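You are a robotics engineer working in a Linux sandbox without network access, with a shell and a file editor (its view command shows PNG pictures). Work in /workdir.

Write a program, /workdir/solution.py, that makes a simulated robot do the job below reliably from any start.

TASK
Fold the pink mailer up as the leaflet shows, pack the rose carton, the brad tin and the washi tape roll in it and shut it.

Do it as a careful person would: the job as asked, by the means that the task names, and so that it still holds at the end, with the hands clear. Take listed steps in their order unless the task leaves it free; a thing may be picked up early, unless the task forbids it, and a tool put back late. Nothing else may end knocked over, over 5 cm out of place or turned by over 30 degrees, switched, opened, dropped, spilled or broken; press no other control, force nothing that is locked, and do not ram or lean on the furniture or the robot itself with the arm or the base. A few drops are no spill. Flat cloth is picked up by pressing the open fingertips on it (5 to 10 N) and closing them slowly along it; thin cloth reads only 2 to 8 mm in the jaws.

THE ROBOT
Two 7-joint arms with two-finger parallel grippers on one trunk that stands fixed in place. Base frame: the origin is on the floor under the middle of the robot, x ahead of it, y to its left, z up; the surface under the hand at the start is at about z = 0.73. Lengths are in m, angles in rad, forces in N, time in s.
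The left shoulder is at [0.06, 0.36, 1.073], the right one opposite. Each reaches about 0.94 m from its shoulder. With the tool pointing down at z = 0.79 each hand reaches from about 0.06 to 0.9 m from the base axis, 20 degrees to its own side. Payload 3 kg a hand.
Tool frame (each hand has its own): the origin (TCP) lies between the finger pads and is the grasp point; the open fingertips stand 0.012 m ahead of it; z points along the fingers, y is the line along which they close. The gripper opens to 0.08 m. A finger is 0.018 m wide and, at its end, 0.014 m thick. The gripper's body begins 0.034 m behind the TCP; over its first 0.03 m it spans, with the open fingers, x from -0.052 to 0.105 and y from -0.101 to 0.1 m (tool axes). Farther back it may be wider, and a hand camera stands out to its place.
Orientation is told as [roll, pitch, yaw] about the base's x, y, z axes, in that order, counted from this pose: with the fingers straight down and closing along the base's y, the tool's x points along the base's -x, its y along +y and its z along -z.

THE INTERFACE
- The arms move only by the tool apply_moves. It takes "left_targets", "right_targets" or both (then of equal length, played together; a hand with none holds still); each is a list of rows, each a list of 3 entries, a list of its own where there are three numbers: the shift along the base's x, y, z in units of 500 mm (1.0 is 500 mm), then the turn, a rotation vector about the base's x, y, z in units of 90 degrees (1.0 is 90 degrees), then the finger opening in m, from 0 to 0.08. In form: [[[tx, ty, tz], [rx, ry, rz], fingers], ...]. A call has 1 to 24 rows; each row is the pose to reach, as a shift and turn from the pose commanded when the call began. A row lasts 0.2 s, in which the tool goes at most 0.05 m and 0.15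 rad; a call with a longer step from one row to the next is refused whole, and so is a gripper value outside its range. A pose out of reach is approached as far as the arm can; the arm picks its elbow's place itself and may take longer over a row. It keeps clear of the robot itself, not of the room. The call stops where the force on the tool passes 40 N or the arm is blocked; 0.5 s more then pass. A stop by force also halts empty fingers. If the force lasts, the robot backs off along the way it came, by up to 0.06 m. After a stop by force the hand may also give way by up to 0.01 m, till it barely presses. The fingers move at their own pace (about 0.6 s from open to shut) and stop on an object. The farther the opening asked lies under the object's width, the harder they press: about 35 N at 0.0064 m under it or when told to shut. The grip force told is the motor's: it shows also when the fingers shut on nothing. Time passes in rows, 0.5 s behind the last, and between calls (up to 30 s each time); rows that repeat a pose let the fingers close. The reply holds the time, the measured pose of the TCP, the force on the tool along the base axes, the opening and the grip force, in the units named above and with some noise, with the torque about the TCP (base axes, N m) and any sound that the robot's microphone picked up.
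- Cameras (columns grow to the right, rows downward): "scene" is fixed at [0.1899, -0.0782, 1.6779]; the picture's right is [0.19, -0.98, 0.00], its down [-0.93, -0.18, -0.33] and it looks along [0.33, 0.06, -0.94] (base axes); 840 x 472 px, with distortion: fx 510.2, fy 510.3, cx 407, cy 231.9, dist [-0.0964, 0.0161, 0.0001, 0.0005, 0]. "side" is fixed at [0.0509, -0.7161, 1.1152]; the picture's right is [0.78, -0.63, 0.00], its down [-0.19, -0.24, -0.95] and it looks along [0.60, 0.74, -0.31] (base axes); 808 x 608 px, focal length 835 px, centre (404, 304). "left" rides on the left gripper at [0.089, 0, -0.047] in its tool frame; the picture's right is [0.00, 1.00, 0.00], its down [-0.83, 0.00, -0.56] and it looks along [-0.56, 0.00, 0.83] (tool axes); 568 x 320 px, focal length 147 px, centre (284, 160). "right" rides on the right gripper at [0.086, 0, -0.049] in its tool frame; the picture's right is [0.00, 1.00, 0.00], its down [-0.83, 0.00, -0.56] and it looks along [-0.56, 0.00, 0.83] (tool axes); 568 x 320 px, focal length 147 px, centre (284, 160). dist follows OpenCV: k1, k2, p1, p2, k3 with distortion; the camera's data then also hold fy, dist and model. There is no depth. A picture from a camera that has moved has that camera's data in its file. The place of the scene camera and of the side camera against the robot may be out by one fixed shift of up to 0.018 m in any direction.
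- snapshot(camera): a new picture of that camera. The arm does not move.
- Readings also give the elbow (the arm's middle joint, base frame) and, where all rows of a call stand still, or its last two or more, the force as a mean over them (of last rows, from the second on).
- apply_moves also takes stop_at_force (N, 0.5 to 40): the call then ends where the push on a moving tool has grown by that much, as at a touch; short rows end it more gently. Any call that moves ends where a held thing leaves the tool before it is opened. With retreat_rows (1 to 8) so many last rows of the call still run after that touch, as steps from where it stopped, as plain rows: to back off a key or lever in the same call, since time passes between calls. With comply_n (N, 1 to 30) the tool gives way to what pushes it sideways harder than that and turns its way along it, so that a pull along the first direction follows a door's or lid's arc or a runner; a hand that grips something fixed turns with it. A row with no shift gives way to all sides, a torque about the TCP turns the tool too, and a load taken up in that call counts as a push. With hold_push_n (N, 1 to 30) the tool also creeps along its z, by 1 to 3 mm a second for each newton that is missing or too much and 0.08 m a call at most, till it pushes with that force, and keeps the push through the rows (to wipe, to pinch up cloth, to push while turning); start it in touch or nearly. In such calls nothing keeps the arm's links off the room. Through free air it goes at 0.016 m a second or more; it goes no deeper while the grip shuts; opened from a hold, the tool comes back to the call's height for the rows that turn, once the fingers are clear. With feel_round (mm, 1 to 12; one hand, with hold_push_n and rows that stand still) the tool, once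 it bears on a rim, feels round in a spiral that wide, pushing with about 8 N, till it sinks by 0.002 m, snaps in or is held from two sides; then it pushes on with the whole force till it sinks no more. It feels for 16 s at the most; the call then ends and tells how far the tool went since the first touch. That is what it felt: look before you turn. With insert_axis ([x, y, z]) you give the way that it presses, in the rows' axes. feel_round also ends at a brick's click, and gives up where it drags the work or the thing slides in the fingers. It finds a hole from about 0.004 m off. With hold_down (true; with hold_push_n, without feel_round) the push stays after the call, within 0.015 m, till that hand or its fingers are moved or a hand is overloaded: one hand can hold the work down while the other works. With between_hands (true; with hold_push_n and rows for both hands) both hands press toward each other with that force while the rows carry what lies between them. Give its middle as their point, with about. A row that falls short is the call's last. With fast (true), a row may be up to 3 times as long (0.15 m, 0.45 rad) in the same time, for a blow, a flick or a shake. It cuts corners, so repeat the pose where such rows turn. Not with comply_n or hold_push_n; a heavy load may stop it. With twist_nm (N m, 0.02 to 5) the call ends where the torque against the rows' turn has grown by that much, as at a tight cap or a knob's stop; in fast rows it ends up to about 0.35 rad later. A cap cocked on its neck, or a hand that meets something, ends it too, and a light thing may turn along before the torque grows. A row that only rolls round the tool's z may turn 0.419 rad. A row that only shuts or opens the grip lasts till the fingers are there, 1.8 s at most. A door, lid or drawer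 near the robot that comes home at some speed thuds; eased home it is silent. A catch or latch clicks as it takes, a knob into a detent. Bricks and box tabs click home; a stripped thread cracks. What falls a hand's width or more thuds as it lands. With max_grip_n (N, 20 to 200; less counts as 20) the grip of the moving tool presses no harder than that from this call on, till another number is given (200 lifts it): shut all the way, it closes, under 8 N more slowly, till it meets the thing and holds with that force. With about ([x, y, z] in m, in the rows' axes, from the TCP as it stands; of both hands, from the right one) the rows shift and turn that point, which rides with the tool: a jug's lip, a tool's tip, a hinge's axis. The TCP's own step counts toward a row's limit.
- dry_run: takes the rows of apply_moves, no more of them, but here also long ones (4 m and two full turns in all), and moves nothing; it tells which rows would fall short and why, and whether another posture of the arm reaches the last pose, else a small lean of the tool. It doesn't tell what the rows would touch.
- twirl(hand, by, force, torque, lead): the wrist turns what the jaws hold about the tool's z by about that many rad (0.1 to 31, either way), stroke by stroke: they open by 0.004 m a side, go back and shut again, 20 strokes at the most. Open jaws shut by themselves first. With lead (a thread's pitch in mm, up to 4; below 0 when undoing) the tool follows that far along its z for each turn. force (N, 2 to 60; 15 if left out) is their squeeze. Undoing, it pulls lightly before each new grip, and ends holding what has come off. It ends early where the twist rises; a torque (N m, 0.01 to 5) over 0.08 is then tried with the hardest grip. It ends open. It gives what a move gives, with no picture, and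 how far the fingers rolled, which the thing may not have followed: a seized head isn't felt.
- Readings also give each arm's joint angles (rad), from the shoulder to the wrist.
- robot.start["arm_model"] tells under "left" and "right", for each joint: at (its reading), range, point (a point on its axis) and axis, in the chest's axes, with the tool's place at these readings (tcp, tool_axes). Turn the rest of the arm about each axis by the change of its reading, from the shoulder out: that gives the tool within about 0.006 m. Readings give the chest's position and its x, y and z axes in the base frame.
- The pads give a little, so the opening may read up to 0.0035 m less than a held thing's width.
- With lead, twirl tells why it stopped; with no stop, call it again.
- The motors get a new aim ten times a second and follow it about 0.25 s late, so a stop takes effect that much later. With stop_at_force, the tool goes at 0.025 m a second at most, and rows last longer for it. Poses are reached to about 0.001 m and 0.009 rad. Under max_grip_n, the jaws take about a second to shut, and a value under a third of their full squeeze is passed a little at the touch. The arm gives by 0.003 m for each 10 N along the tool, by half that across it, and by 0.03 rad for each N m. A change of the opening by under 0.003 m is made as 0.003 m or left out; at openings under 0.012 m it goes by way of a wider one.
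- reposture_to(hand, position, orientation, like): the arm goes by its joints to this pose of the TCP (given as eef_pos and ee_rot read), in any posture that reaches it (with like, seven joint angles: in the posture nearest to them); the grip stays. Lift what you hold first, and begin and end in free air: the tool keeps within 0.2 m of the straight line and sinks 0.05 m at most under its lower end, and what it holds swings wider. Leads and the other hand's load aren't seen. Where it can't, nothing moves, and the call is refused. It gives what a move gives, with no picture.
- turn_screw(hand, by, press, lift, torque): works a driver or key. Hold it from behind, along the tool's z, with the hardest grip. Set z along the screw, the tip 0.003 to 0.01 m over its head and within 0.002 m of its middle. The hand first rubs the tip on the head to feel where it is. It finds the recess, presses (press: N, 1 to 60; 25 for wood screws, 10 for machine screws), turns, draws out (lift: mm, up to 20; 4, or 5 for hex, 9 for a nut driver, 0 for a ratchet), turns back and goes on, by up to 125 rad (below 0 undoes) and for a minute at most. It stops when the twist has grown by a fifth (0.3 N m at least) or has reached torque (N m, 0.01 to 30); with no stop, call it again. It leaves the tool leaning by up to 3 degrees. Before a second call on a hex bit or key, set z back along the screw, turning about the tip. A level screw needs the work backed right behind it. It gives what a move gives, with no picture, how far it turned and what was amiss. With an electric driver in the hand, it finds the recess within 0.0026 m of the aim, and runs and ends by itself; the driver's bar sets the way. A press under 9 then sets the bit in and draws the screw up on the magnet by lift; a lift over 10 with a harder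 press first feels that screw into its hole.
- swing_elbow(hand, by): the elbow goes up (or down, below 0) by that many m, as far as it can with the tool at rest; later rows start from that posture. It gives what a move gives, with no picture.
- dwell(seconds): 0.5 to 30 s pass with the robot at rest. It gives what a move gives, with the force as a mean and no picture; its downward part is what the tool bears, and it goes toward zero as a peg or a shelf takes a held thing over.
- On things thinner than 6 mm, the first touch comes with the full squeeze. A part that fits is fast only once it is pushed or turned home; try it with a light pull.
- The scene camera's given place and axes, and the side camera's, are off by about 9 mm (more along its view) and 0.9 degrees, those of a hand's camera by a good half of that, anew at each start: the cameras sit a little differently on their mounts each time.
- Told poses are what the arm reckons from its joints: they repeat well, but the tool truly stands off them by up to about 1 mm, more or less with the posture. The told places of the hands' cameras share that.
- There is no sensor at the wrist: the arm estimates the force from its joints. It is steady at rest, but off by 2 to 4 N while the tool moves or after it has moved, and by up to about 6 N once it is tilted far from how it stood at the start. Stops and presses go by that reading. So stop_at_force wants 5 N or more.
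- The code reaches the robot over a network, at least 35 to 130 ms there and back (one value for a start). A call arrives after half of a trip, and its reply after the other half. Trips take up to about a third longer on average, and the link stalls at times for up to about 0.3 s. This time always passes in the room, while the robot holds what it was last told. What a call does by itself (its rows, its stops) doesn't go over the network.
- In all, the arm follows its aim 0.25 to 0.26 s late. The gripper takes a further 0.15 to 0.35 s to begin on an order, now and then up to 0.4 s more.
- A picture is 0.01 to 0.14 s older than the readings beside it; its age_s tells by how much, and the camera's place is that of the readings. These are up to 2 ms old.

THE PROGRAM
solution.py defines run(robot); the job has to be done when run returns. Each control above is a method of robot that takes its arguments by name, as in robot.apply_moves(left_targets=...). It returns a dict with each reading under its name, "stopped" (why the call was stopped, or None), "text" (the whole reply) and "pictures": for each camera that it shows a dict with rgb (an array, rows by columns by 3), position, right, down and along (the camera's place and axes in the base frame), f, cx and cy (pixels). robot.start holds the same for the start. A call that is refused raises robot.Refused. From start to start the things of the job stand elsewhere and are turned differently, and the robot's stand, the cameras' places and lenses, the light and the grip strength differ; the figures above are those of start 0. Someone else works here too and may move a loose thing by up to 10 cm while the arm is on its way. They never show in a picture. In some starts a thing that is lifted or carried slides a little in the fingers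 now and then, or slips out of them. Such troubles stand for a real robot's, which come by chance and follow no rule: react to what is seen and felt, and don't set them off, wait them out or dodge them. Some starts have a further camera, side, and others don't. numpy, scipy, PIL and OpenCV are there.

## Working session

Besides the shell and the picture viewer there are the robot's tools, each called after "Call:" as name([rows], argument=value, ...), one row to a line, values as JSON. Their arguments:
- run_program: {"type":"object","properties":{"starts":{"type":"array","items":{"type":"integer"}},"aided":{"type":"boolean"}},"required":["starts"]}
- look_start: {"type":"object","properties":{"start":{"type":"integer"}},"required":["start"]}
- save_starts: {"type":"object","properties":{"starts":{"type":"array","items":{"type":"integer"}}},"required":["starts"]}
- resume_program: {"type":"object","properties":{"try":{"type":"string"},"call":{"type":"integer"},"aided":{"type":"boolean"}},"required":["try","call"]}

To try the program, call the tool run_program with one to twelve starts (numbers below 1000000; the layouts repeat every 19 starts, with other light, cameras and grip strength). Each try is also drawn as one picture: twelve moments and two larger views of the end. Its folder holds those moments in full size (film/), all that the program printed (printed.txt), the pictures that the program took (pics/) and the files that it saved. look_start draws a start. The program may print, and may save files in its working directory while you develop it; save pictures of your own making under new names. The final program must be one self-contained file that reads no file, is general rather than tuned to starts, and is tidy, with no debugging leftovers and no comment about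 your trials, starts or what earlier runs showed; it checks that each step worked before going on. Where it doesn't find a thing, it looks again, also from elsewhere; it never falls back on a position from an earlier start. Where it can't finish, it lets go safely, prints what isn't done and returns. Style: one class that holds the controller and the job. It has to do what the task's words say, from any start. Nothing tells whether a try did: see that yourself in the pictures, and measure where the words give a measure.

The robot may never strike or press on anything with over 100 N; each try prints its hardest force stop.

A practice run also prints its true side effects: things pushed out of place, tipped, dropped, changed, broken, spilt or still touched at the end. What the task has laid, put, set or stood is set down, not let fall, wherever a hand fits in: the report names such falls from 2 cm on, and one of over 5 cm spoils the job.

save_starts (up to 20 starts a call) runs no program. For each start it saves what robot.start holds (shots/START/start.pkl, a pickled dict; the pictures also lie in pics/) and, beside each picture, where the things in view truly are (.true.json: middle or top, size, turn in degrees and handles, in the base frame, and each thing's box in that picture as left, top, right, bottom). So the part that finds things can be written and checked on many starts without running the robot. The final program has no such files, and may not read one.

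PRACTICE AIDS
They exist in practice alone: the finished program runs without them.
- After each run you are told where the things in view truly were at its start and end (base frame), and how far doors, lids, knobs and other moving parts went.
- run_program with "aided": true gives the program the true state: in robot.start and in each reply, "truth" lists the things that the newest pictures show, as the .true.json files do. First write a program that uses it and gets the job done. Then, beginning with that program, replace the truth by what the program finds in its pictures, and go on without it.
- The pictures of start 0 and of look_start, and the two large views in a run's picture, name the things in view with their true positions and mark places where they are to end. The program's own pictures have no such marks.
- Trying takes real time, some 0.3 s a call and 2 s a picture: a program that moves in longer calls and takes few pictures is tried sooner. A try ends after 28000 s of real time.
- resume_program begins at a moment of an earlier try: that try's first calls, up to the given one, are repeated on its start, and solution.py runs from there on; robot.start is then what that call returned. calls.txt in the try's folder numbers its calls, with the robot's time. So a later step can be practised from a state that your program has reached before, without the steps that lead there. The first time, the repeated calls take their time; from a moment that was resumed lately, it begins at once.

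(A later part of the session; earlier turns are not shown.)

Call:
run_program(starts=[22,24,25,28,29,32,33,34,36,39,45,54], aided=true)

```text
start 22: the program ran to its end; ended at 914 s after 665 calls; force stops 0; side effects: none; picture: runs/068_start22/film.png
truly, at the start (base frame, m): pink mailer middle [0.376, -0.172, 0.731], turned -69.0 degrees; rose carton middle [0.463, 0.205, 0.746], turned 60.0 degrees; pink mailer inside top [0.379, -0.171, 0.733], turned -69.0 degrees; brad tin middle [0.536, 0.151, 0.746], turned 54.0 degrees; washi tape roll middle [0.608, 0.098, 0.746], turned 54.0 degrees; pink mailer right back ear middle [0.484, -0.241, 0.731], turned to 0.0 degrees (shut 90.0, open 0.0); pink mailer right lid wing middle [0.553, -0.202, 0.731], turned to 0.0 degrees (shut 90.0, open 0.0); pink mailer right outer wall middle [0.415, -0.275, 0.731], turned to -0.0 degrees (shut 90.0, open 0.0); pink mailer right wall top middle [0.426, -0.303, 0.731], turned to -0.0 degrees (shut 90.0, open 0.0); pink mailer right inner wall middle [0.436, -0.33, 0.731], turned to -0.0 degrees (shut 90.0, open 0.0); pink mailer back wall middle [0.449, -0.145, 0.731], turned to -0.0 degrees (shut 90.0, open 0.0); pink mailer lid middle [0.52, -0.117, 0.731], turned to -0.0 degrees (shut 90.0, open 0.0); pink mailer tuck flap middle [0.588, -0.092, 0.731], turned to -0.0 degrees (shut 90.0, open 0.0); pink mailer right front ear middle [0.341, -0.295, 0.731], turned to -0.0 degrees (shut 90.0, open 0.0); small project board middle [0.536, 0.151, 0.733], turned 54.0 degrees; pink mailer left lid wing middle [0.488, -0.032, 0.731], turned to 0.0 degrees (shut 90.0, open 0.0)
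truly, at the end (base frame, m): pink mailer middle [0.486, -0.18, 0.731], turned -89.0 degrees; rose carton middle [0.507, -0.142, 0.743], turned -179.0 degrees; pink mailer inside top [0.49, -0.18, 0.733], turned -89.0 degrees; brad tin middle [0.512, -0.204, 0.743], turned 53.0 degrees; washi tape roll middle [0.472, -0.185, 0.743], turned 53.0 degrees; pink mailer left wall top middle [0.485, -0.1, 0.784], turned to 94.8 degrees (shut 90.0, open 0.0); pink mailer right wall top middle [0.487, -0.261, 0.785], turned to 89.5 degrees (shut 90.0, open 0.0); pink mailer left outer wall middle [0.485, -0.097, 0.758], turned to 89.5 degrees (shut 90.0, open 0.0); pink mailer left lid wing middle [0.486, -0.109, 0.763], turned to 93.1 degrees (shut 90.0, open 0.0); pink mailer right outer wall middle [0.488, -0.264, 0.758], turned to 89.5 degrees (shut 90.0, open 0.0); pink mailer left inner wall middle [0.485, -0.104, 0.758], turned to 84.4 degrees (shut 90.0, open 0.0); pink mailer left front ear middle [0.455, -0.101, 0.757], turned to 89.4 degrees (shut 90.0, open 0.0); pink mailer right inner wall middle [0.487, -0.257, 0.759], turned to 89.7 degrees (shut 90.0, open 0.0); pink mailer left back ear middle [0.513, -0.1, 0.756], turned to 89.4 degrees (shut 90.0, open 0.0); pink mailer right lid wing middle [0.488, -0.248, 0.764], turned to 103.3 degrees (shut 90.0, open 0.0); pink mailer right front ear middle [0.458, -0.261, 0.757], turned to 89.4 degrees (shut 90.0, open 0.0)
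truly, parts that move: pink mailer right back ear turns from 90 (shut) to 0 (open) degrees: 0 at the start, -18 to 115.2 on the way, 89.4 at the end; pink mailer right lid wing turns from 90 (shut) to 0 (open) degrees: 0 at the start, 0 to 172 on the way, 103.3 at the end; pink mailer right outer wall turns from 90 (shut) to 0 (open) degrees: -0 at the start, -0 to 90.7 on the way, 89.5 at the end; pink mailer right wall top turns from 90 (shut) to 0 (open) degrees: -0 at the start, -0 to 98.7 on the way, 89.5 at the end; pink mailer right inner wall turns from 90 (shut) to 0 (open) degrees: -0 at the start, -0 to 108.4 on the way, 89.7 at the end; pink mailer back wall turns from 90 (shut) to 0 (open) degrees: -0 at the start, -0 to 151.2 on the way, 91.2 at the end; pink mailer lid turns from 90 (shut) to 0 (open) degrees: -0 at the start, -67.8 to 91.5 on the way, 91.5 at the end; pink mailer tuck flap turns from 90 (shut) to 0 (open) degrees: -0 at the start, -0 to 110.5 on the way, 88 at the end
The mailer is folded, packed and shut.

start 24: the program ran to its end; ended at 804 s after 610 calls; force stops 0; side effects: none; picture: runs/068_start24/film.png
truly, at the start (base frame, m): pink mailer middle [0.463, -0.127, 0.731], turned -36.0 degrees; rose carton middle [0.62, 0.23, 0.746], turned -84.0 degrees; pink mailer inside top [0.465, -0.124, 0.733], turned -36.0 degrees; brad tin middle [0.53, 0.23, 0.746], turned -90.0 degrees; washi tape roll middle [0.44, 0.231, 0.746], turned -90.0 degrees; pink mailer right outer wall middle [0.552, -0.192, 0.731], turned to -0.0 degrees (shut 90.0, open 0.0); pink mailer right wall top middle [0.576, -0.21, 0.731], turned to -0.0 degrees (shut 90.0, open 0.0); pink mailer right back ear middle [0.591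, -0.126, 0.731], turned to 0.0 degrees (shut 90.0, open 0.0); pink mailer right inner wall middle [0.599, -0.227, 0.731], turned to -0.0 degrees (shut 90.0, open 0.0); pink mailer right front ear middle [0.5, -0.249, 0.731], turned to -0.0 degrees (shut 90.0, open 0.0); pink mailer right lid wing middle [0.628, -0.056, 0.731], turned to 0.0 degrees (shut 90.0, open 0.0); pink mailer back wall middle [0.509, -0.064, 0.731], turned to -0.0 degrees (shut 90.0, open 0.0); small project board middle [0.53, 0.23, 0.733], turned -90.0 degrees; pink mailer front wall middle [0.417, -0.19, 0.731], turned to 0.0 degrees (shut 90.0, open 0.0); pink mailer lid middle [0.554, -0.002, 0.731], turned to -0.0 degrees (shut 90.0, open 0.0); pink mailer left back ear middle [0.426, -0.005, 0.731], turned to 0.0 degrees (shut 90.0, open 0.0)
truly, at the end (base frame, m): pink mailer middle [0.483, -0.059, 0.732], turned -90.0 degrees; rose carton middle [0.502, -0.021, 0.744], turned 1.0 degrees; pink mailer inside top [0.487, -0.059, 0.733], turned -90.0 degrees; brad tin middle [0.508, -0.083, 0.743], turned -91.0 degrees; washi tape roll middle [0.467, -0.064, 0.743], turned -97.0 degrees; pink mailer right wall top middle [0.484, -0.14, 0.785], turned to 89.5 degrees (shut 90.0, open 0.0); pink mailer left wall top middle [0.482, 0.021, 0.784], turned to 94.9 degrees (shut 90.0, open 0.0); pink mailer right outer wall middle [0.484, -0.143, 0.758], turned to 89.5 degrees (shut 90.0, open 0.0); pink mailer left outer wall middle [0.482, 0.024, 0.758], turned to 89.5 degrees (shut 90.0, open 0.0); pink mailer right inner wall middle [0.484, -0.136, 0.759], turned to 89.8 degrees (shut 90.0, open 0.0); pink mailer left lid wing middle [0.483, 0.012, 0.763], turned to 92.0 degrees (shut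 90.0, open 0.0); pink mailer right lid wing middle [0.484, -0.127, 0.764], turned to 103.2 degrees (shut 90.0, open 0.0); pink mailer right front ear middle [0.454, -0.14, 0.757], turned to 89.4 degrees (shut 90.0, open 0.0); pink mailer left inner wall middle [0.482, 0.017, 0.758], turned to 84.3 degrees (shut 90.0, open 0.0); pink mailer left front ear middle [0.453, 0.021, 0.757], turned to 89.4 degrees (shut 90.0, open 0.0); pink mailer right back ear middle [0.512, -0.139, 0.756], turned to 89.4 degrees (shut 90.0, open 0.0)
truly, parts that move: pink mailer right outer wall turns from 90 (shut) to 0 (open) degrees: -0 at the start, -0 to 90.7 on the way, 89.5 at the end; pink mailer right wall top turns from 90 (shut) to 0 (open) degrees: -0 at the start, -0 to 99.1 on the way, 89.5 at the end; pink mailer right back ear turns from 90 (shut) to 0 (open) degrees: 0 at the start, -11.4 to 116.3 on the way, 89.4 at the end; pink mailer right inner wall turns from 90 (shut) to 0 (open) degrees: -0 at the start, -0 to 107.6 on the way, 89.8 at the end; pink mailer right front ear turns from 90 (shut) to 0 (open) degrees: -0 at the start, -25.5 to 117.6 on the way, 89.4 at the end; pink mailer right lid wing turns from 90 (shut) to 0 (open) degrees: 0 at the start, -0.1 to 172 on the way, 103.2 at the end; pink mailer back wall turns from 90 (shut) to 0 (open) degrees: -0 at the start, -0.1 to 149 on the way, 91.2 at the end; pink mailer front wall turns from 90 (shut) to 0 (open) degrees: 0 at the start, 0 to 146.3 on the way, 89.3 at the end
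The mailer is folded, packed and shut.

start 25: the program ran to its end; ended at 781 s after 577 calls; force stops 0; side effects: none; picture: runs/068_start25/film.png
truly, at the start (base frame, m): pink mailer middle [0.463, -0.129, 0.731], turned -77.0 degrees; rose carton middle [0.435, 0.184, 0.746], turned 128.0 degrees; pink mailer inside top [0.467, -0.128, 0.733], turned -77.0 degrees; brad tin middle [0.511, 0.231, 0.746], turned 122.0 degrees; washi tape roll middle [0.588, 0.279, 0.746], turned 122.0 degrees; pink mailer right back ear middle [0.561, -0.211, 0.731], turned to 0.0 degrees (shut 90.0, open 0.0); pink mailer right lid wing middle [0.635, -0.182, 0.731], turned to 0.0 degrees (shut 90.0, open 0.0); pink mailer back wall middle [0.539, -0.111, 0.731], turned to -0.0 degrees (shut 90.0, open 0.0); pink mailer right outer wall middle [0.488, -0.236, 0.731], turned to -0.0 degrees (shut 90.0, open 0.0); pink mailer right wall top middle [0.495, -0.265, 0.731], turned to -0.0 degrees (shut 90.0, open 0.0); pink mailer lid middle [0.614, -0.094, 0.731], turned to -0.0 degrees (shut 90.0, open 0.0); pink mailer right inner wall middle [0.502, -0.293, 0.731], turned to -0.0 degrees (shut 90.0, open 0.0); small project board middle [0.511, 0.231, 0.733], turned 122.0 degrees; pink mailer right front ear middle [0.412, -0.246, 0.731], turned to -0.0 degrees (shut 90.0, open 0.0); pink mailer tuck flap middle [0.684, -0.077, 0.731], turned to -0.0 degrees (shut 90.0, open 0.0); pink mailer front wall middle [0.388, -0.147, 0.731], turned to 0.0 degrees (shut 90.0, open 0.0)
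truly, at the end (base frame, m): pink mailer middle [0.483, -0.089, 0.732], turned -92.0 degrees; rose carton middle [0.502, -0.05, 0.744], turned 179.0 degrees; pink mailer inside top [0.487, -0.089, 0.733], turned -92.0 degrees; brad tin middle [0.505, -0.113, 0.743], turned 118.0 degrees; washi tape roll middle [0.465, -0.092, 0.743], turned 118.0 degrees; pink mailer right wall top middle [0.48, -0.169, 0.785], turned to 89.6 degrees (shut 90.0, open 0.0); pink mailer left wall top middle [0.486, -0.008, 0.784], turned to 94.9 degrees (shut 90.0, open 0.0); pink mailer right outer wall middle [0.48, -0.172, 0.758], turned to 89.5 degrees (shut 90.0, open 0.0); pink mailer left outer wall middle [0.486, -0.005, 0.758], turned to 89.5 degrees (shut 90.0, open 0.0); pink mailer left lid wing middle [0.486, -0.017, 0.763], turned to 91.9 degrees (shut 90.0, open 0.0); pink mailer right inner wall middle [0.48, -0.165, 0.759], turned to 89.6 degrees (shut 90.0, open 0.0); pink mailer right lid wing middle [0.481, -0.156, 0.764], turned to 103.2 degrees (shut 90.0, open 0.0); pink mailer left inner wall middle [0.486, -0.012, 0.758], turned to 84.3 degrees (shut 90.0, open 0.0); pink mailer left front ear middle [0.456, -0.008, 0.757], turned to 89.4 degrees (shut 90.0, open 0.0); pink mailer right back ear middle [0.509, -0.17, 0.756], turned to 89.4 degrees (shut 90.0, open 0.0); pink mailer right front ear middle [0.451, -0.168, 0.757], turned to 89.4 degrees (shut 90.0, open 0.0)
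truly, parts that move: pink mailer right back ear turns from 90 (shut) to 0 (open) degrees: 0 at the start, -10.6 to 115 on the way, 89.4 at the end; pink mailer right lid wing turns from 90 (shut) to 0 (open) degrees: 0 at the start, -0.1 to 172 on the way, 103.2 at the end; pink mailer back wall turns from 90 (shut) to 0 (open) degrees: -0 at the start, -0 to 148.4 on the way, 91.1 at the end; pink mailer right outer wall turns from 90 (shut) to 0 (open) degrees: -0 at the start, -0 to 90.6 on the way, 89.5 at the end; pink mailer right wall top turns from 90 (shut) to 0 (open) degrees: -0 at the start, -0 to 98.9 on the way, 89.6 at the end; pink mailer lid turns from 90 (shut) to 0 (open) degrees: -0 at the start, -64.4 to 91.5 on the way, 91.5 at the end; pink mailer right inner wall turns from 90 (shut) to 0 (open) degrees: -0 at the start, -0 to 99.4 on the way, 89.6 at the end; pink mailer right front ear turns from 90 (shut) to 0 (open) degrees: -0 at the start, -23.3 to 115.6 on the way, 89.4 at the end
The mailer is folded, packed and shut.

start 28: the program ran to its end; ended at 860 s after 649 calls; force stops 2, the hardest at 44 N; side effects: none; picture: runs/068_start28/film.png
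truly, at the start (base frame, m): pink mailer middle [0.523, -0.247, 0.731], turned -114.0 degrees; rose carton middle [0.543, 0.024, 0.746], turned -174.0 degrees; pink mailer inside top [0.527, -0.249, 0.733], turned -114.0 degrees; brad tin middle [0.544, 0.114, 0.746], turned 180.0 degrees; washi tape roll middle [0.544, 0.204, 0.746], turned 180.0 degrees; pink mailer back wall middle [0.595, -0.279, 0.731], turned to -0.0 degrees (shut 90.0, open 0.0); pink mailer front wall middle [0.452, -0.215, 0.731], turned to 0.0 degrees (shut 90.0, open 0.0); pink mailer right outer wall middle [0.478, -0.347, 0.731], turned to -0.0 degrees (shut 90.0, open 0.0); pink mailer left outer wall middle [0.568, -0.147, 0.731], turned to -0.0 degrees (shut 90.0, open 0.0); pink mailer right back ear middle [0.551, -0.372, 0.731], turned to 0.0 degrees (shut 90.0, open 0.0); pink mailer left back ear middle [0.635, -0.185, 0.731], turned to 0.0 degrees (shut 90.0, open 0.0); pink mailer right front ear middle [0.412, -0.309, 0.731], turned to -0.0 degrees (shut 90.0, open 0.0); pink mailer right wall top middle [0.466, -0.375, 0.731], turned to -0.0 degrees (shut 90.0, open 0.0); pink mailer left front ear middle [0.495, -0.122, 0.731], turned to -0.0 degrees (shut 90.0, open 0.0); pink mailer lid middle [0.664, -0.31, 0.731], turned to -0.0 degrees (shut 90.0, open 0.0); pink mailer left wall top middle [0.58, -0.119, 0.731], turned to -0.0 degrees (shut 90.0, open 0.0)
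truly, at the end (base frame, m): pink mailer middle [0.483, -0.224, 0.732], turned -90.0 degrees; rose carton middle [0.503, -0.187, 0.744], turned -179.0 degrees; pink mailer inside top [0.487, -0.224, 0.733], turned -90.0 degrees; brad tin middle [0.508, -0.249, 0.743], turned 177.0 degrees; washi tape roll middle [0.467, -0.23, 0.743], turned 179.0 degrees; pink mailer left wall top middle [0.483, -0.144, 0.784], turned to 94.9 degrees (shut 90.0, open 0.0); pink mailer right wall top middle [0.483, -0.304, 0.785], turned to 89.6 degrees (shut 90.0, open 0.0); pink mailer left outer wall middle [0.483, -0.141, 0.758], turned to 89.5 degrees (shut 90.0, open 0.0); pink mailer right outer wall middle [0.483, -0.308, 0.758], turned to 89.5 degrees (shut 90.0, open 0.0); pink mailer left lid wing middle [0.484, -0.153, 0.764], turned to 92.0 degrees (shut 90.0, open 0.0); pink mailer left inner wall middle [0.483, -0.148, 0.758], turned to 84.3 degrees (shut 90.0, open 0.0); pink mailer left front ear middle [0.454, -0.144, 0.757], turned to 89.4 degrees (shut 90.0, open 0.0); pink mailer right inner wall middle [0.483, -0.301, 0.759], turned to 89.6 degrees (shut 90.0, open 0.0); pink mailer right lid wing middle [0.485, -0.292, 0.764], turned to 103.2 degrees (shut 90.0, open 0.0); pink mailer right front ear middle [0.454, -0.304, 0.757], turned to 89.4 degrees (shut 90.0, open 0.0); pink mailer left back ear middle [0.512, -0.144, 0.756], turned to 89.4 degrees (shut 90.0, open 0.0)
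truly, parts that move: pink mailer back wall turns from 90 (shut) to 0 (open) degrees: -0 at the start, -0 to 150.4 on the way, 90.5 at the end; pink mailer front wall turns from 90 (shut) to 0 (open) degrees: 0 at the start, 0 to 145.6 on the way, 89.5 at the end; pink mailer right outer wall turns from 90 (shut) to 0 (open) degrees: -0 at the start, -0 to 90.7 on the way, 89.5 at the end; pink mailer left outer wall turns from 90 (shut) to 0 (open) degrees: -0 at the start, -0 to 90.5 on the way, 89.5 at the end; pink mailer right back ear turns from 90 (shut) to 0 (open) degrees: 0 at the start, -13.6 to 114.5 on the way, 89.4 at the end; pink mailer left back ear turns from 90 (shut) to 0 (open) degrees: 0 at the start, -30.5 to 114.8 on the way, 89.4 at the end; pink mailer right front ear turns from 90 (shut) to 0 (open) degrees: -0 at the start, -23.4 to 114.8 on the way, 89.4 at the end; pink mailer right wall top turns from 90 (shut) to 0 (open) degrees: -0 at the start, -0 to 99.2 on the way, 89.6 at the end
The mailer is folded, packed and shut.

start 29: the program ran to its end; ended at 935 s after 712 calls; force stops 1, the hardest at 40 N; side effects: none; picture: runs/068_start29/film.png
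truly, at the start (base frame, m): pink mailer middle [0.334, -0.061, 0.731], turned -78.0 degrees; rose carton middle [0.476, 0.391, 0.746], turned 4.0 degrees; pink mailer inside top [0.338, -0.06, 0.733], turned -78.0 degrees; brad tin middle [0.472, 0.301, 0.746], turned -2.0 degrees; washi tape roll middle [0.468, 0.211, 0.746], turned -2.0 degrees; small project board middle [0.472, 0.301, 0.733], turned -2.0 degrees; pink mailer lid middle [0.485, -0.03, 0.731], turned to -0.0 degrees (shut 90.0, open 0.0); pink mailer tuck flap middle [0.556, -0.015, 0.731], turned to -0.0 degrees (shut 90.0, open 0.0); pink mailer left lid wing middle [0.467, 0.06, 0.731], turned to 0.0 degrees (shut 90.0, open 0.0); pink mailer right lid wing middle [0.504, -0.119, 0.731], turned to 0.0 degrees (shut 90.0, open 0.0); mailer leaflet middle [0.756, -0.04, 0.863], turned -84.0 degrees; pink mailer back wall middle [0.41, -0.045, 0.731], turned to -0.0 degrees (shut 90.0, open 0.0); pink mailer left back ear middle [0.388, 0.055, 0.731], turned to 0.0 degrees (shut 90.0, open 0.0); pink mailer right back ear middle [0.429, -0.146, 0.731], turned to 0.0 degrees (shut 90.0, open 0.0); pink mailer left inner wall middle [0.299, 0.104, 0.731], turned to -0.0 degrees (shut 90.0, open 0.0); pink mailer left wall top middle [0.305, 0.076, 0.731], turned to -0.0 degrees (shut 90.0, open 0.0)
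truly, at the end (base frame, m): pink mailer middle [0.482, -0.056, 0.731], turned -89.0 degrees; rose carton middle [0.502, -0.018, 0.744], turned 1.0 degrees; pink mailer inside top [0.486, -0.056, 0.733], turned -89.0 degrees; brad tin middle [0.508, -0.08, 0.743], turned -4.0 degrees; washi tape roll middle [0.467, -0.062, 0.743], turned -3.0 degrees; pink mailer left wall top middle [0.481, 0.025, 0.784], turned to 94.8 degrees (shut 90.0, open 0.0); pink mailer right wall top middle [0.484, -0.136, 0.785], turned to 89.4 degrees (shut 90.0, open 0.0); pink mailer left outer wall middle [0.481, 0.028, 0.758], turned to 89.5 degrees (shut 90.0, open 0.0); pink mailer right outer wall middle [0.484, -0.139, 0.758], turned to 89.5 degrees (shut 90.0, open 0.0); pink mailer left lid wing middle [0.482, 0.015, 0.763], turned to 92.9 degrees (shut 90.0, open 0.0); pink mailer left inner wall middle [0.481, 0.021, 0.758], turned to 84.4 degrees (shut 90.0, open 0.0); pink mailer right inner wall middle [0.483, -0.132, 0.759], turned to 89.8 degrees (shut 90.0, open 0.0); pink mailer right lid wing middle [0.484, -0.123, 0.764], turned to 103.2 degrees (shut 90.0, open 0.0); pink mailer left front ear middle [0.451, 0.024, 0.757], turned to 89.4 degrees (shut 90.0, open 0.0); pink mailer right front ear middle [0.454, -0.136, 0.757], turned to 89.4 degrees (shut 90.0, open 0.0); pink mailer left back ear middle [0.51, 0.025, 0.756], turned to 89.4 degrees (shut 90.0, open 0.0)
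truly, parts that move: pink mailer lid turns from 90 (shut) to 0 (open) degrees: -0 at the start, -69.1 to 91.5 on the way, 91.5 at the end; pink mailer tuck flap turns from 90 (shut) to 0 (open) degrees: -0 at the start, -0 to 107.6 on the way, 88 at the end; pink mailer left lid wing turns from 90 (shut) to 0 (open) degrees: 0 at the start, -1.7 to 172 on the way, 92.9 at the end; pink mailer right lid wing turns from 90 (shut) to 0 (open) degrees: 0 at the start, -0.5 to 172 on the way, 103.2 at the end; pink mailer back wall turns from 90 (shut) to 0 (open) degrees: -0 at the start, -0 to 151.9 on the way, 91.1 at the end; pink mailer left back ear turns from 90 (shut) to 0 (open) degrees: 0 at the start, -36.1 to 114.1 on the way, 89.4 at the end; pink mailer right back ear turns from 90 (shut) to 0 (open) degrees: 0 at the start, -18.9 to 111.3 on the way, 89.4 at the end; pink mailer left inner wall turns from 90 (shut) to 0 (open) degrees: -0 at the start, -0 to 104.3 on the way, 84.4 at the end
The mailer is folded, packed and shut.

start 32: the program ran to its end; ended at 831 s after 605 calls; force stops 1, the hardest at 40 N; side effects: none; picture: runs/068_start32/film.png
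truly, at the start (base frame, m): pink mailer middle [0.475, -0.059, 0.731], turned -173.0 degrees; rose carton middle [0.489, 0.405, 0.746], turned -5.0 degrees; pink mailer inside top [0.476, -0.063, 0.733], turned -173.0 degrees; brad tin middle [0.471, 0.317, 0.746], turned -11.0 degrees; washi tape roll middle [0.454, 0.229, 0.746], turned -11.0 degrees; pink mailer front wall middle [0.466, 0.018, 0.731], turned to 0.0 degrees (shut 90.0, open 0.0); pink mailer back wall middle [0.484, -0.137, 0.731], turned to -0.0 degrees (shut 90.0, open 0.0); pink mailer left outer wall middle [0.584, -0.046, 0.731], turned to -0.0 degrees (shut 90.0, open 0.0); pink mailer left front ear middle [0.568, 0.029, 0.731], turned to -0.0 degrees (shut 90.0, open 0.0); pink mailer right outer wall middle [0.366, -0.072, 0.731], turned to -0.0 degrees (shut 90.0, open 0.0); pink mailer right front ear middle [0.365, 0.005, 0.731], turned to -0.0 degrees (shut 90.0, open 0.0); pink mailer left wall top middle [0.614, -0.043, 0.731], turned to -0.0 degrees (shut 90.0, open 0.0); pink mailer left back ear middle [0.586, -0.123, 0.731], turned to 0.0 degrees (shut 90.0, open 0.0); pink mailer right back ear middle [0.383, -0.147, 0.731], turned to 0.0 degrees (shut 90.0, open 0.0); pink mailer right wall top middle [0.336, -0.076, 0.731], turned to -0.0 degrees (shut 90.0, open 0.0); pink mailer left inner wall middle [0.643, -0.039, 0.731], turned to -0.0 degrees (shut 90.0, open 0.0)
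truly, at the end (base frame, m): pink mailer middle [0.485, -0.055, 0.732], turned -92.0 degrees; rose carton middle [0.505, -0.019, 0.744], turned 0.0 degrees; pink mailer inside top [0.489, -0.055, 0.733], turned -92.0 degrees; brad tin middle [0.51, -0.08, 0.743], turned -13.0 degrees; washi tape roll middle [0.469, -0.061, 0.743], turned -13.0 degrees; pink mailer left wall top middle [0.488, 0.025, 0.784], turned to 94.9 degrees (shut 90.0, open 0.0); pink mailer right wall top middle [0.483, -0.135, 0.785], turned to 89.4 degrees (shut 90.0, open 0.0); pink mailer left outer wall middle [0.488, 0.028, 0.758], turned to 89.5 degrees (shut 90.0, open 0.0); pink mailer left lid wing middle [0.488, 0.016, 0.764], turned to 91.5 degrees (shut 90.0, open 0.0); pink mailer right outer wall middle [0.483, -0.139, 0.758], turned to 89.5 degrees (shut 90.0, open 0.0); pink mailer left front ear middle [0.458, 0.026, 0.757], turned to 89.4 degrees (shut 90.0, open 0.0); pink mailer left inner wall middle [0.487, 0.021, 0.758], turned to 84.3 degrees (shut 90.0, open 0.0); pink mailer right inner wall middle [0.483, -0.132, 0.759], turned to 89.8 degrees (shut 90.0, open 0.0); pink mailer right lid wing middle [0.484, -0.123, 0.764], turned to 103.2 degrees (shut 90.0, open 0.0); pink mailer right front ear middle [0.454, -0.135, 0.757], turned to 89.4 degrees (shut 90.0, open 0.0); pink mailer left back ear middle [0.517, 0.024, 0.756], turned to 89.4 degrees (shut 90.0, open 0.0)
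truly, parts that move: pink mailer front wall turns from 90 (shut) to 0 (open) degrees: 0 at the start, 0 to 146.5 on the way, 89.7 at the end; pink mailer back wall turns from 90 (shut) to 0 (open) degrees: -0 at the start, -0 to 149.7 on the way, 90.5 at the end; pink mailer left outer wall turns from 90 (shut) to 0 (open) degrees: -0 at the start, -0 to 90.5 on the way, 89.5 at the end; pink mailer left front ear turns from 90 (shut) to 0 (open) degrees: -0 at the start, -26.1 to 116.9 on the way, 89.4 at the end; pink mailer right outer wall turns from 90 (shut) to 0 (open) degrees: -0 at the start, -0 to 90.6 on the way, 89.5 at the end; pink mailer right front ear turns from 90 (shut) to 0 (open) degrees: -0 at the start, -26.1 to 114.3 on the way, 89.4 at the end; pink mailer left wall top turns from 90 (shut) to 0 (open) degrees: -0 at the start, -0 to 99.2 on the way, 94.9 at the end; pink mailer left back ear turns from 90 (shut) to 0 (open) degrees: 0 at the start, -28.6 to 117.8 on the way, 89.4 at the end
The mailer is folded, packed and shut.

start 33: the program ran to its end; ended at 784 s after 585 calls; force stops 0; side effects: none; picture: runs/068_start33/film.png
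truly, at the start (base frame, m): pink mailer middle [0.479, -0.14, 0.731], turned -40.0 degrees; rose carton middle [0.452, 0.185, 0.746], turned 156.0 degrees; pink mailer inside top [0.482, -0.137, 0.733], turned -40.0 degrees; brad tin middle [0.497, 0.263, 0.746], turned 150.0 degrees; washi tape roll middle [0.542, 0.341, 0.746], turned 150.0 degrees; small project board middle [0.497, 0.263, 0.733], turned 150.0 degrees; pink mailer back wall middle [0.53, -0.08, 0.731], turned to -0.0 degrees (shut 90.0, open 0.0); pink mailer right back ear middle [0.607, -0.147, 0.731], turned to 0.0 degrees (shut 90.0, open 0.0); pink mailer lid middle [0.579, -0.022, 0.731], turned to -0.0 degrees (shut 90.0, open 0.0); pink mailer right outer wall middle [0.563, -0.211, 0.731], turned to -0.0 degrees (shut 90.0, open 0.0); pink mailer right lid wing middle [0.649, -0.08, 0.731], turned to 0.0 degrees (shut 90.0, open 0.0); pink mailer left back ear middle [0.451, -0.015, 0.731], turned to 0.0 degrees (shut 90.0, open 0.0); pink mailer right wall top middle [0.586, -0.23, 0.731], turned to -0.0 degrees (shut 90.0, open 0.0); pink mailer left lid wing middle [0.51, 0.038, 0.731], turned to 0.0 degrees (shut 90.0, open 0.0); pink mailer front wall middle [0.429, -0.199, 0.731], turned to 0.0 degrees (shut 90.0, open 0.0); pink mailer left outer wall middle [0.395, -0.068, 0.731], turned to -0.0 degrees (shut 90.0, open 0.0)
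truly, at the end (base frame, m): pink mailer middle [0.484, -0.083, 0.732], turned -89.0 degrees; rose carton middle [0.504, -0.046, 0.744], turned -179.0 degrees; pink mailer inside top [0.488, -0.083, 0.733], turned -89.0 degrees; brad tin middle [0.509, -0.108, 0.743], turned 150.0 degrees; washi tape roll middle [0.467, -0.09, 0.743], turned 150.0 degrees; pink mailer left wall top middle [0.483, -0.003, 0.784], turned to 94.9 degrees (shut 90.0, open 0.0); pink mailer right wall top middle [0.486, -0.164, 0.785], turned to 89.6 degrees (shut 90.0, open 0.0); pink mailer left outer wall middle [0.483, 0.0, 0.758], turned to 89.5 degrees (shut 90.0, open 0.0); pink mailer right outer wall middle [0.486, -0.167, 0.758], turned to 89.5 degrees (shut 90.0, open 0.0); pink mailer left lid wing middle [0.484, -0.012, 0.763], turned to 93.0 degrees (shut 90.0, open 0.0); pink mailer left inner wall middle [0.483, -0.007, 0.758], turned to 84.4 degrees (shut 90.0, open 0.0); pink mailer right inner wall middle [0.486, -0.16, 0.759], turned to 89.6 degrees (shut 90.0, open 0.0); pink mailer left front ear middle [0.453, -0.004, 0.757], turned to 89.4 degrees (shut 90.0, open 0.0); pink mailer right lid wing middle [0.486, -0.151, 0.764], turned to 103.2 degrees (shut 90.0, open 0.0); pink mailer right front ear middle [0.456, -0.164, 0.757], turned to 89.4 degrees (shut 90.0, open 0.0); pink mailer left back ear middle [0.511, -0.003, 0.756], turned to 89.4 degrees (shut 90.0, open 0.0)
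truly, parts that move: pink mailer back wall turns from 90 (shut) to 0 (open) degrees: -0 at the start, -0.1 to 150 on the way, 91.1 at the end; pink mailer right back ear turns from 90 (shut) to 0 (open) degrees: 0 at the start, -12.9 to 116.9 on the way, 89.4 at the end; pink mailer lid turns from 90 (shut) to 0 (open) degrees: -0 at the start, -65.8 to 91.5 on the way, 91.5 at the end; pink mailer right outer wall turns from 90 (shut) to 0 (open) degrees: -0 at the start, -0 to 90.6 on the way, 89.5 at the end; pink mailer right lid wing turns from 90 (shut) to 0 (open) degrees: 0 at the start, -0.5 to 172 on the way, 103.2 at the end; pink mailer left back ear turns from 90 (shut) to 0 (open) degrees: 0 at the start, -29.2 to 115.2 on the way, 89.4 at the end; pink mailer right wall top turns from 90 (shut) to 0 (open) degrees: -0 at the start, -0 to 99.2 on the way, 89.6 at the end; pink mailer left lid wing turns from 90 (shut) to 0 (open) degrees: 0 at the start, -1.5 to 172 on the way, 93 at the end
The mailer is folded, packed and shut.

start 34: the program ran to its end; ended at 1087 s after 867 calls; force stops 4, the hardest at 56 N; side effects: none; picture: runs/068_start34/film.png
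truly, at the start (base frame, m): pink mailer middle [0.501, -0.248, 0.731], turned -101.0 degrees; rose carton middle [0.662, 0.045, 0.746], turned -142.0 degrees; pink mailer inside top [0.505, -0.249, 0.733], turned -101.0 degrees; brad tin middle [0.615, 0.121, 0.746], turned -148.0 degrees; washi tape roll middle [0.567, 0.198, 0.746], turned -148.0 degrees; pink mailer back wall middle [0.578, -0.263, 0.731], turned to -0.0 degrees (shut 90.0, open 0.0); pink mailer front wall middle [0.425, -0.233, 0.731], turned to 0.0 degrees (shut 90.0, open 0.0); pink mailer right outer wall middle [0.479, -0.356, 0.731], turned to -0.0 degrees (shut 90.0, open 0.0); pink mailer right back ear middle [0.556, -0.363, 0.731], turned to 0.0 degrees (shut 90.0, open 0.0); small project board middle [0.615, 0.121, 0.733], turned -148.0 degrees; pink mailer left outer wall middle [0.523, -0.14, 0.731], turned to -0.0 degrees (shut 90.0, open 0.0); pink mailer left back ear middle [0.596, -0.163, 0.731], turned to 0.0 degrees (shut 90.0, open 0.0); pink mailer right wall top middle [0.473, -0.385, 0.731], turned to -0.0 degrees (shut 90.0, open 0.0); pink mailer right front ear middle [0.406, -0.333, 0.731], turned to -0.0 degrees (shut 90.0, open 0.0); pink mailer lid middle [0.652, -0.278, 0.731], turned to -0.0 degrees (shut 90.0, open 0.0); pink mailer left front ear middle [0.446, -0.133, 0.731], turned to -0.0 degrees (shut 90.0, open 0.0)
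truly, at the end (base frame, m): pink mailer middle [0.48, -0.219, 0.731], turned -90.0 degrees; rose carton middle [0.56, -0.184, 0.74], turned -180.0 degrees; pink mailer inside top [0.484, -0.219, 0.733], turned -90.0 degrees; brad tin middle [0.615, 0.121, 0.746], turned -148.0 degrees; washi tape roll middle [0.567, 0.198, 0.746], turned -148.0 degrees; pink mailer right lid wing middle [0.569, -0.31, 0.819], turned to -0.9 degrees (shut 90.0, open 0.0); pink mailer left lid wing middle [0.568, -0.128, 0.819], turned to -1.1 degrees (shut 90.0, open 0.0); pink mailer right wall top middle [0.48, -0.299, 0.785], turned to 87.1 degrees (shut 90.0, open 0.0); pink mailer left wall top middle [0.48, -0.139, 0.785], turned to 90.0 degrees (shut 90.0, open 0.0); pink mailer right outer wall middle [0.48, -0.303, 0.758], turned to 89.5 degrees (shut 90.0, open 0.0); pink mailer left outer wall middle [0.48, -0.136, 0.758], turned to 89.5 degrees (shut 90.0, open 0.0); pink mailer right inner wall middle [0.48, -0.296, 0.759], turned to 92.1 degrees (shut 90.0, open 0.0); pink mailer left inner wall middle [0.48, -0.143, 0.759], turned to 89.2 degrees (shut 90.0, open 0.0); pink mailer right back ear middle [0.509, -0.299, 0.756], turned to 89.4 degrees (shut 90.0, open 0.0); pink mailer right front ear middle [0.451, -0.299, 0.757], turned to 89.4 degrees (shut 90.0, open 0.0); pink mailer left front ear middle [0.451, -0.139, 0.757], turned to 89.4 degrees (shut 90.0, open 0.0)
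truly, parts that move: pink mailer back wall turns from 90 (shut) to 0 (open) degrees: -0 at the start, -0 to 150 on the way, 90.3 at the end; pink mailer front wall turns from 90 (shut) to 0 (open) degrees: 0 at the start, 0 to 139.2 on the way, 90 at the end; pink mailer right outer wall turns from 90 (shut) to 0 (open) degrees: -0 at the start, -0.2 to 90.6 on the way, 89.5 at the end; pink mailer right back ear turns from 90 (shut) to 0 (open) degrees: 0 at the start, -12.7 to 114 on the way, 89.4 at the end; pink mailer left outer wall turns from 90 (shut) to 0 (open) degrees: -0 at the start, -0 to 90.5 on the way, 89.5 at the end; pink mailer left back ear turns from 90 (shut) to 0 (open) degrees: 0 at the start, -29.1 to 113.8 on the way, 89.4 at the end; pink mailer right wall top turns from 90 (shut) to 0 (open) degrees: -0 at the start, -0 to 99.3 on the way, 87.1 at the end; pink mailer right front ear turns from 90 (shut) to 0 (open) degrees: -0 at the start, -10.7 to 113.8 on the way, 89.4 at the end
Not done: could not pack the rose carton

start 36: the program ran to its end; ended at 287 s after 244 calls; force stops 0; side effects: none; picture: runs/068_start36/film.png
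truly, at the start (base frame, m): pink mailer middle [0.426, -0.082, 0.731], turned -173.0 degrees; rose carton middle [0.472, 0.169, 0.746], turned 177.0 degrees; pink mailer inside top [0.427, -0.086, 0.733], turned -173.0 degrees; brad tin middle [0.486, 0.258, 0.746], turned 171.0 degrees; washi tape roll middle [0.5, 0.347, 0.746], turned 171.0 degrees; small project board middle [0.486, 0.258, 0.733], turned 171.0 degrees; pink mailer left inner wall middle [0.594, -0.061, 0.731], turned to -0.0 degrees (shut 90.0, open 0.0); pink mailer left wall top middle [0.565, -0.065, 0.731], turned to -0.0 degrees (shut 90.0, open 0.0); pink mailer left back ear middle [0.537, -0.145, 0.731], turned to 0.0 degrees (shut 90.0, open 0.0); pink mailer left outer wall middle [0.535, -0.068, 0.731], turned to -0.0 degrees (shut 90.0, open 0.0); pink mailer left lid wing middle [0.536, -0.225, 0.731], turned to 0.0 degrees (shut 90.0, open 0.0); mailer leaflet middle [0.849, 0.123, 0.863], turned -85.0 degrees; pink mailer left front ear middle [0.518, 0.007, 0.731], turned to -0.0 degrees (shut 90.0, open 0.0); pink mailer back wall middle [0.436, -0.159, 0.731], turned to -0.0 degrees (shut 90.0, open 0.0); pink mailer front wall middle [0.417, -0.004, 0.731], turned to 0.0 degrees (shut 90.0, open 0.0); pink mailer lid middle [0.445, -0.235, 0.731], turned to -0.0 degrees (shut 90.0, open 0.0)
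truly, at the end (base frame, m): pink mailer middle [0.485, -0.043, 0.731], turned -180.0 degrees; rose carton middle [0.472, 0.169, 0.746], turned 177.0 degrees; pink mailer inside top [0.485, -0.047, 0.733], turned -180.0 degrees; brad tin middle [0.486, 0.258, 0.746], turned 171.0 degrees; washi tape roll middle [0.5, 0.347, 0.746], turned 171.0 degrees; pink mailer lid middle [0.485, -0.198, 0.731], turned to -0.0 degrees (shut 90.0, open 0.0); pink mailer tuck flap middle [0.485, -0.27, 0.731], turned to -0.0 degrees (shut 90.0, open 0.0); pink mailer right lid wing middle [0.394, -0.199, 0.732], turned to 0.0 degrees (shut 90.0, open 0.0); pink mailer left lid wing middle [0.576, -0.198, 0.732], turned to 0.0 degrees (shut 90.0, open 0.0); pink mailer front wall middle [0.485, 0.034, 0.732], turned to 0.0 degrees (shut 90.0, open 0.0); pink mailer back wall middle [0.485, -0.121, 0.731], turned to 0.0 degrees (shut 90.0, open 0.0); small project board middle [0.486, 0.258, 0.733], turned 171.0 degrees; pink mailer right back ear middle [0.383, -0.12, 0.732], turned to 1.3 degrees (shut 90.0, open 0.0); pink mailer left front ear middle [0.587, 0.033, 0.732], turned to 0.1 degrees (shut 90.0, open 0.0); pink mailer left back ear middle [0.587, -0.12, 0.732], turned to 0.7 degrees (shut 90.0, open 0.0); pink mailer right front ear middle [0.383, 0.033, 0.732], turned to 0.0 degrees (shut 90.0, open 0.0)
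truly, parts that move: pink mailer left inner wall turns from 90 (shut) to 0 (open) degrees: -0 at the start, -0 to -0 on the way, -0 at the end; pink mailer left wall top turns from 90 (shut) to 0 (open) degrees: -0 at the start, -0 to -0 on the way, -0 at the end; pink mailer left back ear turns from 90 (shut) to 0 (open) degrees: 0 at the start, 0 to 0.7 on the way, 0.7 at the end; pink mailer left outer wall turns from 90 (shut) to 0 (open) degrees: -0 at the start, -0 to 0.1 on the way, 0.1 at the end; pink mailer left lid wing turns from 90 (shut) to 0 (open) degrees: 0 at the start, 0 to 0 on the way, 0 at the end; pink mailer left front ear turns from 90 (shut) to 0 (open) degrees: -0 at the start, -0 to 0.1 on the way, 0.1 at the end; pink mailer back wall turns from 90 (shut) to 0 (open) degrees: -0 at the start, -0 to -0 on the way, 0 at the end; pink mailer front wall turns from 90 (shut) to 0 (open) degrees: 0 at the start, 0 to 0 on the way, 0 at the end
Not done: could not raise the front wall

start 39: the program ran to its end; ended at 716 s after 557 calls; force stops 1, the hardest at 48 N; side effects: swap roses on the floor; swap tin on the floor; picture: runs/068_start39/film.png
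truly, at the start (base frame, m): pink mailer middle [0.561, -0.199, 0.731], turned -61.0 degrees; rose carton middle [0.611, 0.267, 0.746], turned 56.0 degrees; pink mailer inside top [0.564, -0.197, 0.733], turned -61.0 degrees; brad tin middle [0.68, 0.209, 0.746], turned 50.0 degrees; washi tape roll middle [0.748, 0.15, 0.746], turned 50.0 degrees; pink mailer front wall middle [0.493, -0.236, 0.731], turned to 0.0 degrees (shut 90.0, open 0.0); pink mailer left front ear middle [0.445, -0.146, 0.731], turned to -0.0 degrees (shut 90.0, open 0.0); pink mailer right front ear middle [0.543, -0.325, 0.731], turned to -0.0 degrees (shut 90.0, open 0.0); pink mailer left outer wall middle [0.508, -0.102, 0.731], turned to -0.0 degrees (shut 90.0, open 0.0); pink mailer right outer wall middle [0.614, -0.295, 0.731], turned to -0.0 degrees (shut 90.0, open 0.0); pink mailer back wall middle [0.629, -0.161, 0.731], turned to -0.0 degrees (shut 90.0, open 0.0); pink mailer left wall top middle [0.494, -0.076, 0.731], turned to -0.0 degrees (shut 90.0, open 0.0); pink mailer right wall top middle [0.628, -0.321, 0.731], turned to -0.0 degrees (shut 90.0, open 0.0); pink mailer left back ear middle [0.579, -0.072, 0.731], turned to 0.0 degrees (shut 90.0, open 0.0); small project board middle [0.68, 0.209, 0.733], turned 50.0 degrees; pink mailer right back ear middle [0.677, -0.252, 0.731], turned to 0.0 degrees (shut 90.0, open 0.0)
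truly, at the end (base frame, m): pink mailer middle [0.386, -0.453, 0.071], turned -72.0 degrees; rose carton middle [0.305, -0.728, 0.01], turned 177.0 degrees; pink mailer inside top [0.382, -0.454, 0.071], turned -72.0 degrees; brad tin middle [1.05, -0.964, 0.01], turned -104.0 degrees; washi tape roll middle [0.75, 0.153, 0.746], turned 50.0 degrees; folded yellow t-shirt middle [0.655, -0.605, 0.761], turned -89.0 degrees; folded yellow t-shirt middle [0.665, -0.601, 0.74], turned -91.0 degrees; small project board middle [0.68, 0.209, 0.733], turned 50.0 degrees
truly, parts that move: pink mailer front wall turns from 90 (shut) to 0 (open) degrees: 0 at the start, 0 to 146.6 on the way, 89.4 at the end; pink mailer left front ear turns from 90 (shut) to 0 (open) degrees: -0 at the start, -26.3 to 114.2 on the way, 89.4 at the end; pink mailer right front ear turns from 90 (shut) to 0 (open) degrees: -0 at the start, -26.3 to 117.8 on the way, 89.4 at the end; pink mailer left outer wall turns from 90 (shut) to 0 (open) degrees: -0 at the start, -0 to 90.5 on the way, 89.5 at the end; pink mailer right outer wall turns from 90 (shut) to 0 (open) degrees: -0 at the start, -0.5 to 90.7 on the way, 89.5 at the end; pink mailer back wall turns from 90 (shut) to 0 (open) degrees: -0 at the start, -0 to 149.3 on the way, 90.6 at the end; pink mailer left wall top turns from 90 (shut) to 0 (open) degrees: -0 at the start, -0 to 99.2 on the way, 89.1 at the end; pink mailer right wall top turns from 90 (shut) to 0 (open) degrees: -0 at the start, -0 to 98.9 on the way, 89.2 at the end
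Not done: the mailer is no longer found

start 45: the program ran to its end; ended at 726 s after 563 calls; force stops 1, the hardest at 50 N; side effects: swap box on the floor; swap roses on the floor; picture: runs/068_start45/film.png
truly, at the start (base frame, m): pink mailer middle [0.542, -0.197, 0.731], turned -74.0 degrees; rose carton middle [0.576, 0.264, 0.746], turned 51.0 degrees; pink mailer inside top [0.545, -0.196, 0.733], turned -74.0 degrees; brad tin middle [0.64, 0.201, 0.746], turned 45.0 degrees; washi tape roll middle [0.704, 0.137, 0.746], turned 45.0 degrees; small project board middle [0.64, 0.201, 0.733], turned 45.0 degrees; pink mailer right back ear middle [0.644, -0.274, 0.731], turned to 0.0 degrees (shut 90.0, open 0.0); pink mailer back wall middle [0.617, -0.175, 0.731], turned to -0.0 degrees (shut 90.0, open 0.0); pink mailer right lid wing middle [0.716, -0.242, 0.731], turned to 0.0 degrees (shut 90.0, open 0.0); pink mailer lid middle [0.69, -0.154, 0.731], turned to -0.0 degrees (shut 90.0, open 0.0); pink mailer right outer wall middle [0.572, -0.303, 0.731], turned to -0.0 degrees (shut 90.0, open 0.0); pink mailer left inner wall middle [0.495, -0.035, 0.731], turned to -0.0 degrees (shut 90.0, open 0.0); pink mailer right wall top middle [0.58, -0.331, 0.731], turned to -0.0 degrees (shut 90.0, open 0.0); pink mailer right inner wall middle [0.588, -0.359, 0.731], turned to -0.0 degrees (shut 90.0, open 0.0); pink mailer tuck flap middle [0.76, -0.134, 0.731], turned to -0.0 degrees (shut 90.0, open 0.0); pink mailer left wall top middle [0.503, -0.063, 0.731], turned to -0.0 degrees (shut 90.0, open 0.0)
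truly, at the end (base frame, m): pink mailer middle [0.272, -0.39, 0.053], turned -135.0 degrees; rose carton middle [0.201, -0.319, 0.02], turned -79.0 degrees; pink mailer inside top [0.27, -0.389, 0.057], turned -135.0 degrees; brad tin middle [0.246, -0.398, 0.025], turned 42.0 degrees; washi tape roll middle [0.706, 0.14, 0.746], turned 45.0 degrees; folded yellow t-shirt middle [0.605, -0.654, 0.761], turned -89.0 degrees; folded yellow t-shirt middle [0.615, -0.65, 0.74], turned -91.0 degrees; small project board middle [0.64, 0.201, 0.733], turned 45.0 degrees
truly, parts that move: pink mailer right back ear turns from 90 (shut) to 0 (open) degrees: 0 at the start, -12.1 to 116.2 on the way, 89.4 at the end; pink mailer back wall turns from 90 (shut) to 0 (open) degrees: -0 at the start, -0 to 149 on the way, 90.6 at the end; pink mailer right lid wing turns from 90 (shut) to 0 (open) degrees: 0 at the start, -0.1 to 0.1 on the way, -0.1 at the end; pink mailer lid turns from 90 (shut) to 0 (open) degrees: -0 at the start, -64.8 to 43.9 on the way, -49.3 at the end; pink mailer right outer wall turns from 90 (shut) to 0 (open) degrees: -0 at the start, -0.1 to 90.6 on the way, 89.5 at the end; pink mailer left inner wall turns from 90 (shut) to 0 (open) degrees: -0 at the start, -0 to 108.6 on the way, 89.8 at the end; pink mailer right wall top turns from 90 (shut) to 0 (open) degrees: -0 at the start, -0 to 99 on the way, 89.4 at the end; pink mailer right inner wall turns from 90 (shut) to 0 (open) degrees: -0 at the start, -0 to 101.5 on the way, 89.6 at the end
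Not done: the mailer is no longer found

start 54: the program ran to its end; ended at 804 s after 575 calls; force stops 1, the hardest at 40 N; side effects: none; picture: runs/068_start54/film.png
truly, at the start (base frame, m): pink mailer middle [0.371, -0.012, 0.731], turned -91.0 degrees; rose carton middle [0.585, 0.293, 0.746], turned -90.0 degrees; pink mailer inside top [0.375, -0.012, 0.733], turned -91.0 degrees; brad tin middle [0.495, 0.302, 0.746], turned -96.0 degrees; washi tape roll middle [0.406, 0.311, 0.746], turned -96.0 degrees; pink mailer back wall middle [0.449, -0.013, 0.731], turned to -0.0 degrees (shut 90.0, open 0.0); pink mailer lid middle [0.525, -0.014, 0.731], turned to -0.0 degrees (shut 90.0, open 0.0); pink mailer right lid wing middle [0.525, -0.105, 0.731], turned to 0.0 degrees (shut 90.0, open 0.0); pink mailer right back ear middle [0.446, -0.115, 0.731], turned to 0.0 degrees (shut 90.0, open 0.0); pink mailer tuck flap middle [0.598, -0.015, 0.731], turned to -0.0 degrees (shut 90.0, open 0.0); pink mailer left lid wing middle [0.528, 0.077, 0.731], turned to 0.0 degrees (shut 90.0, open 0.0); pink mailer right outer wall middle [0.369, -0.122, 0.731], turned to -0.0 degrees (shut 90.0, open 0.0); pink mailer left back ear middle [0.449, 0.089, 0.731], turned to 0.0 degrees (shut 90.0, open 0.0); small project board middle [0.495, 0.302, 0.733], turned -96.0 degrees; pink mailer right wall top middle [0.369, -0.151, 0.731], turned to -0.0 degrees (shut 90.0, open 0.0); pink mailer right inner wall middle [0.368, -0.18, 0.731], turned to -0.0 degrees (shut 90.0, open 0.0)
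truly, at the end (base frame, m): pink mailer middle [0.487, -0.056, 0.732], turned -93.0 degrees; rose carton middle [0.508, -0.019, 0.744], turned -2.0 degrees; pink mailer inside top [0.491, -0.056, 0.733], turned -93.0 degrees; brad tin middle [0.509, -0.082, 0.743], turned -101.0 degrees; washi tape roll middle [0.47, -0.06, 0.743], turned -100.0 degrees; pink mailer left wall top middle [0.491, 0.024, 0.784], turned to 94.9 degrees (shut 90.0, open 0.0); pink mailer right wall top middle [0.484, -0.136, 0.785], turned to 89.6 degrees (shut 90.0, open 0.0); pink mailer left outer wall middle [0.491, 0.028, 0.758], turned to 89.5 degrees (shut 90.0, open 0.0); pink mailer right outer wall middle [0.484, -0.139, 0.758], turned to 89.5 degrees (shut 90.0, open 0.0); pink mailer left lid wing middle [0.492, 0.015, 0.764], turned to 93.5 degrees (shut 90.0, open 0.0); pink mailer left front ear middle [0.462, 0.025, 0.757], turned to 89.4 degrees (shut 90.0, open 0.0); pink mailer left inner wall middle [0.491, 0.02, 0.758], turned to 84.3 degrees (shut 90.0, open 0.0); pink mailer right inner wall middle [0.484, -0.132, 0.759], turned to 89.6 degrees (shut 90.0, open 0.0); pink mailer right lid wing middle [0.485, -0.123, 0.764], turned to 103.3 degrees (shut 90.0, open 0.0); pink mailer right front ear middle [0.455, -0.135, 0.757], turned to 89.4 degrees (shut 90.0, open 0.0); pink mailer right back ear middle [0.513, -0.137, 0.756], turned to 89.4 degrees (shut 90.0, open 0.0)
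truly, parts that move: pink mailer back wall turns from 90 (shut) to 0 (open) degrees: -0 at the start, -0 to 149.2 on the way, 90.5 at the end; pink mailer lid turns from 90 (shut) to 0 (open) degrees: -0 at the start, -65.2 to 91.5 on the way, 91.5 at the end; pink mailer right lid wing turns from 90 (shut) to 0 (open) degrees: 0 at the start, -0.3 to 172 on the way, 103.3 at the end; pink mailer right back ear turns from 90 (shut) to 0 (open) degrees: 0 at the start, -12.5 to 115.7 on the way, 89.4 at the end; pink mailer tuck flap turns from 90 (shut) to 0 (open) degrees: -0 at the start, -0 to 111.2 on the way, 88 at the end; pink mailer left lid wing turns from 90 (shut) to 0 (open) degrees: 0 at the start, -1.9 to 172 on the way, 93.5 at the end; pink mailer right outer wall turns from 90 (shut) to 0 (open) degrees: -0 at the start, -0.1 to 90.6 on the way, 89.5 at the end; pink mailer left back ear turns from 90 (shut) to 0 (open) degrees: 0 at the start, -27.7 to 113.4 on the way, 89.4 at the end
The mailer is folded, packed and shut.
```

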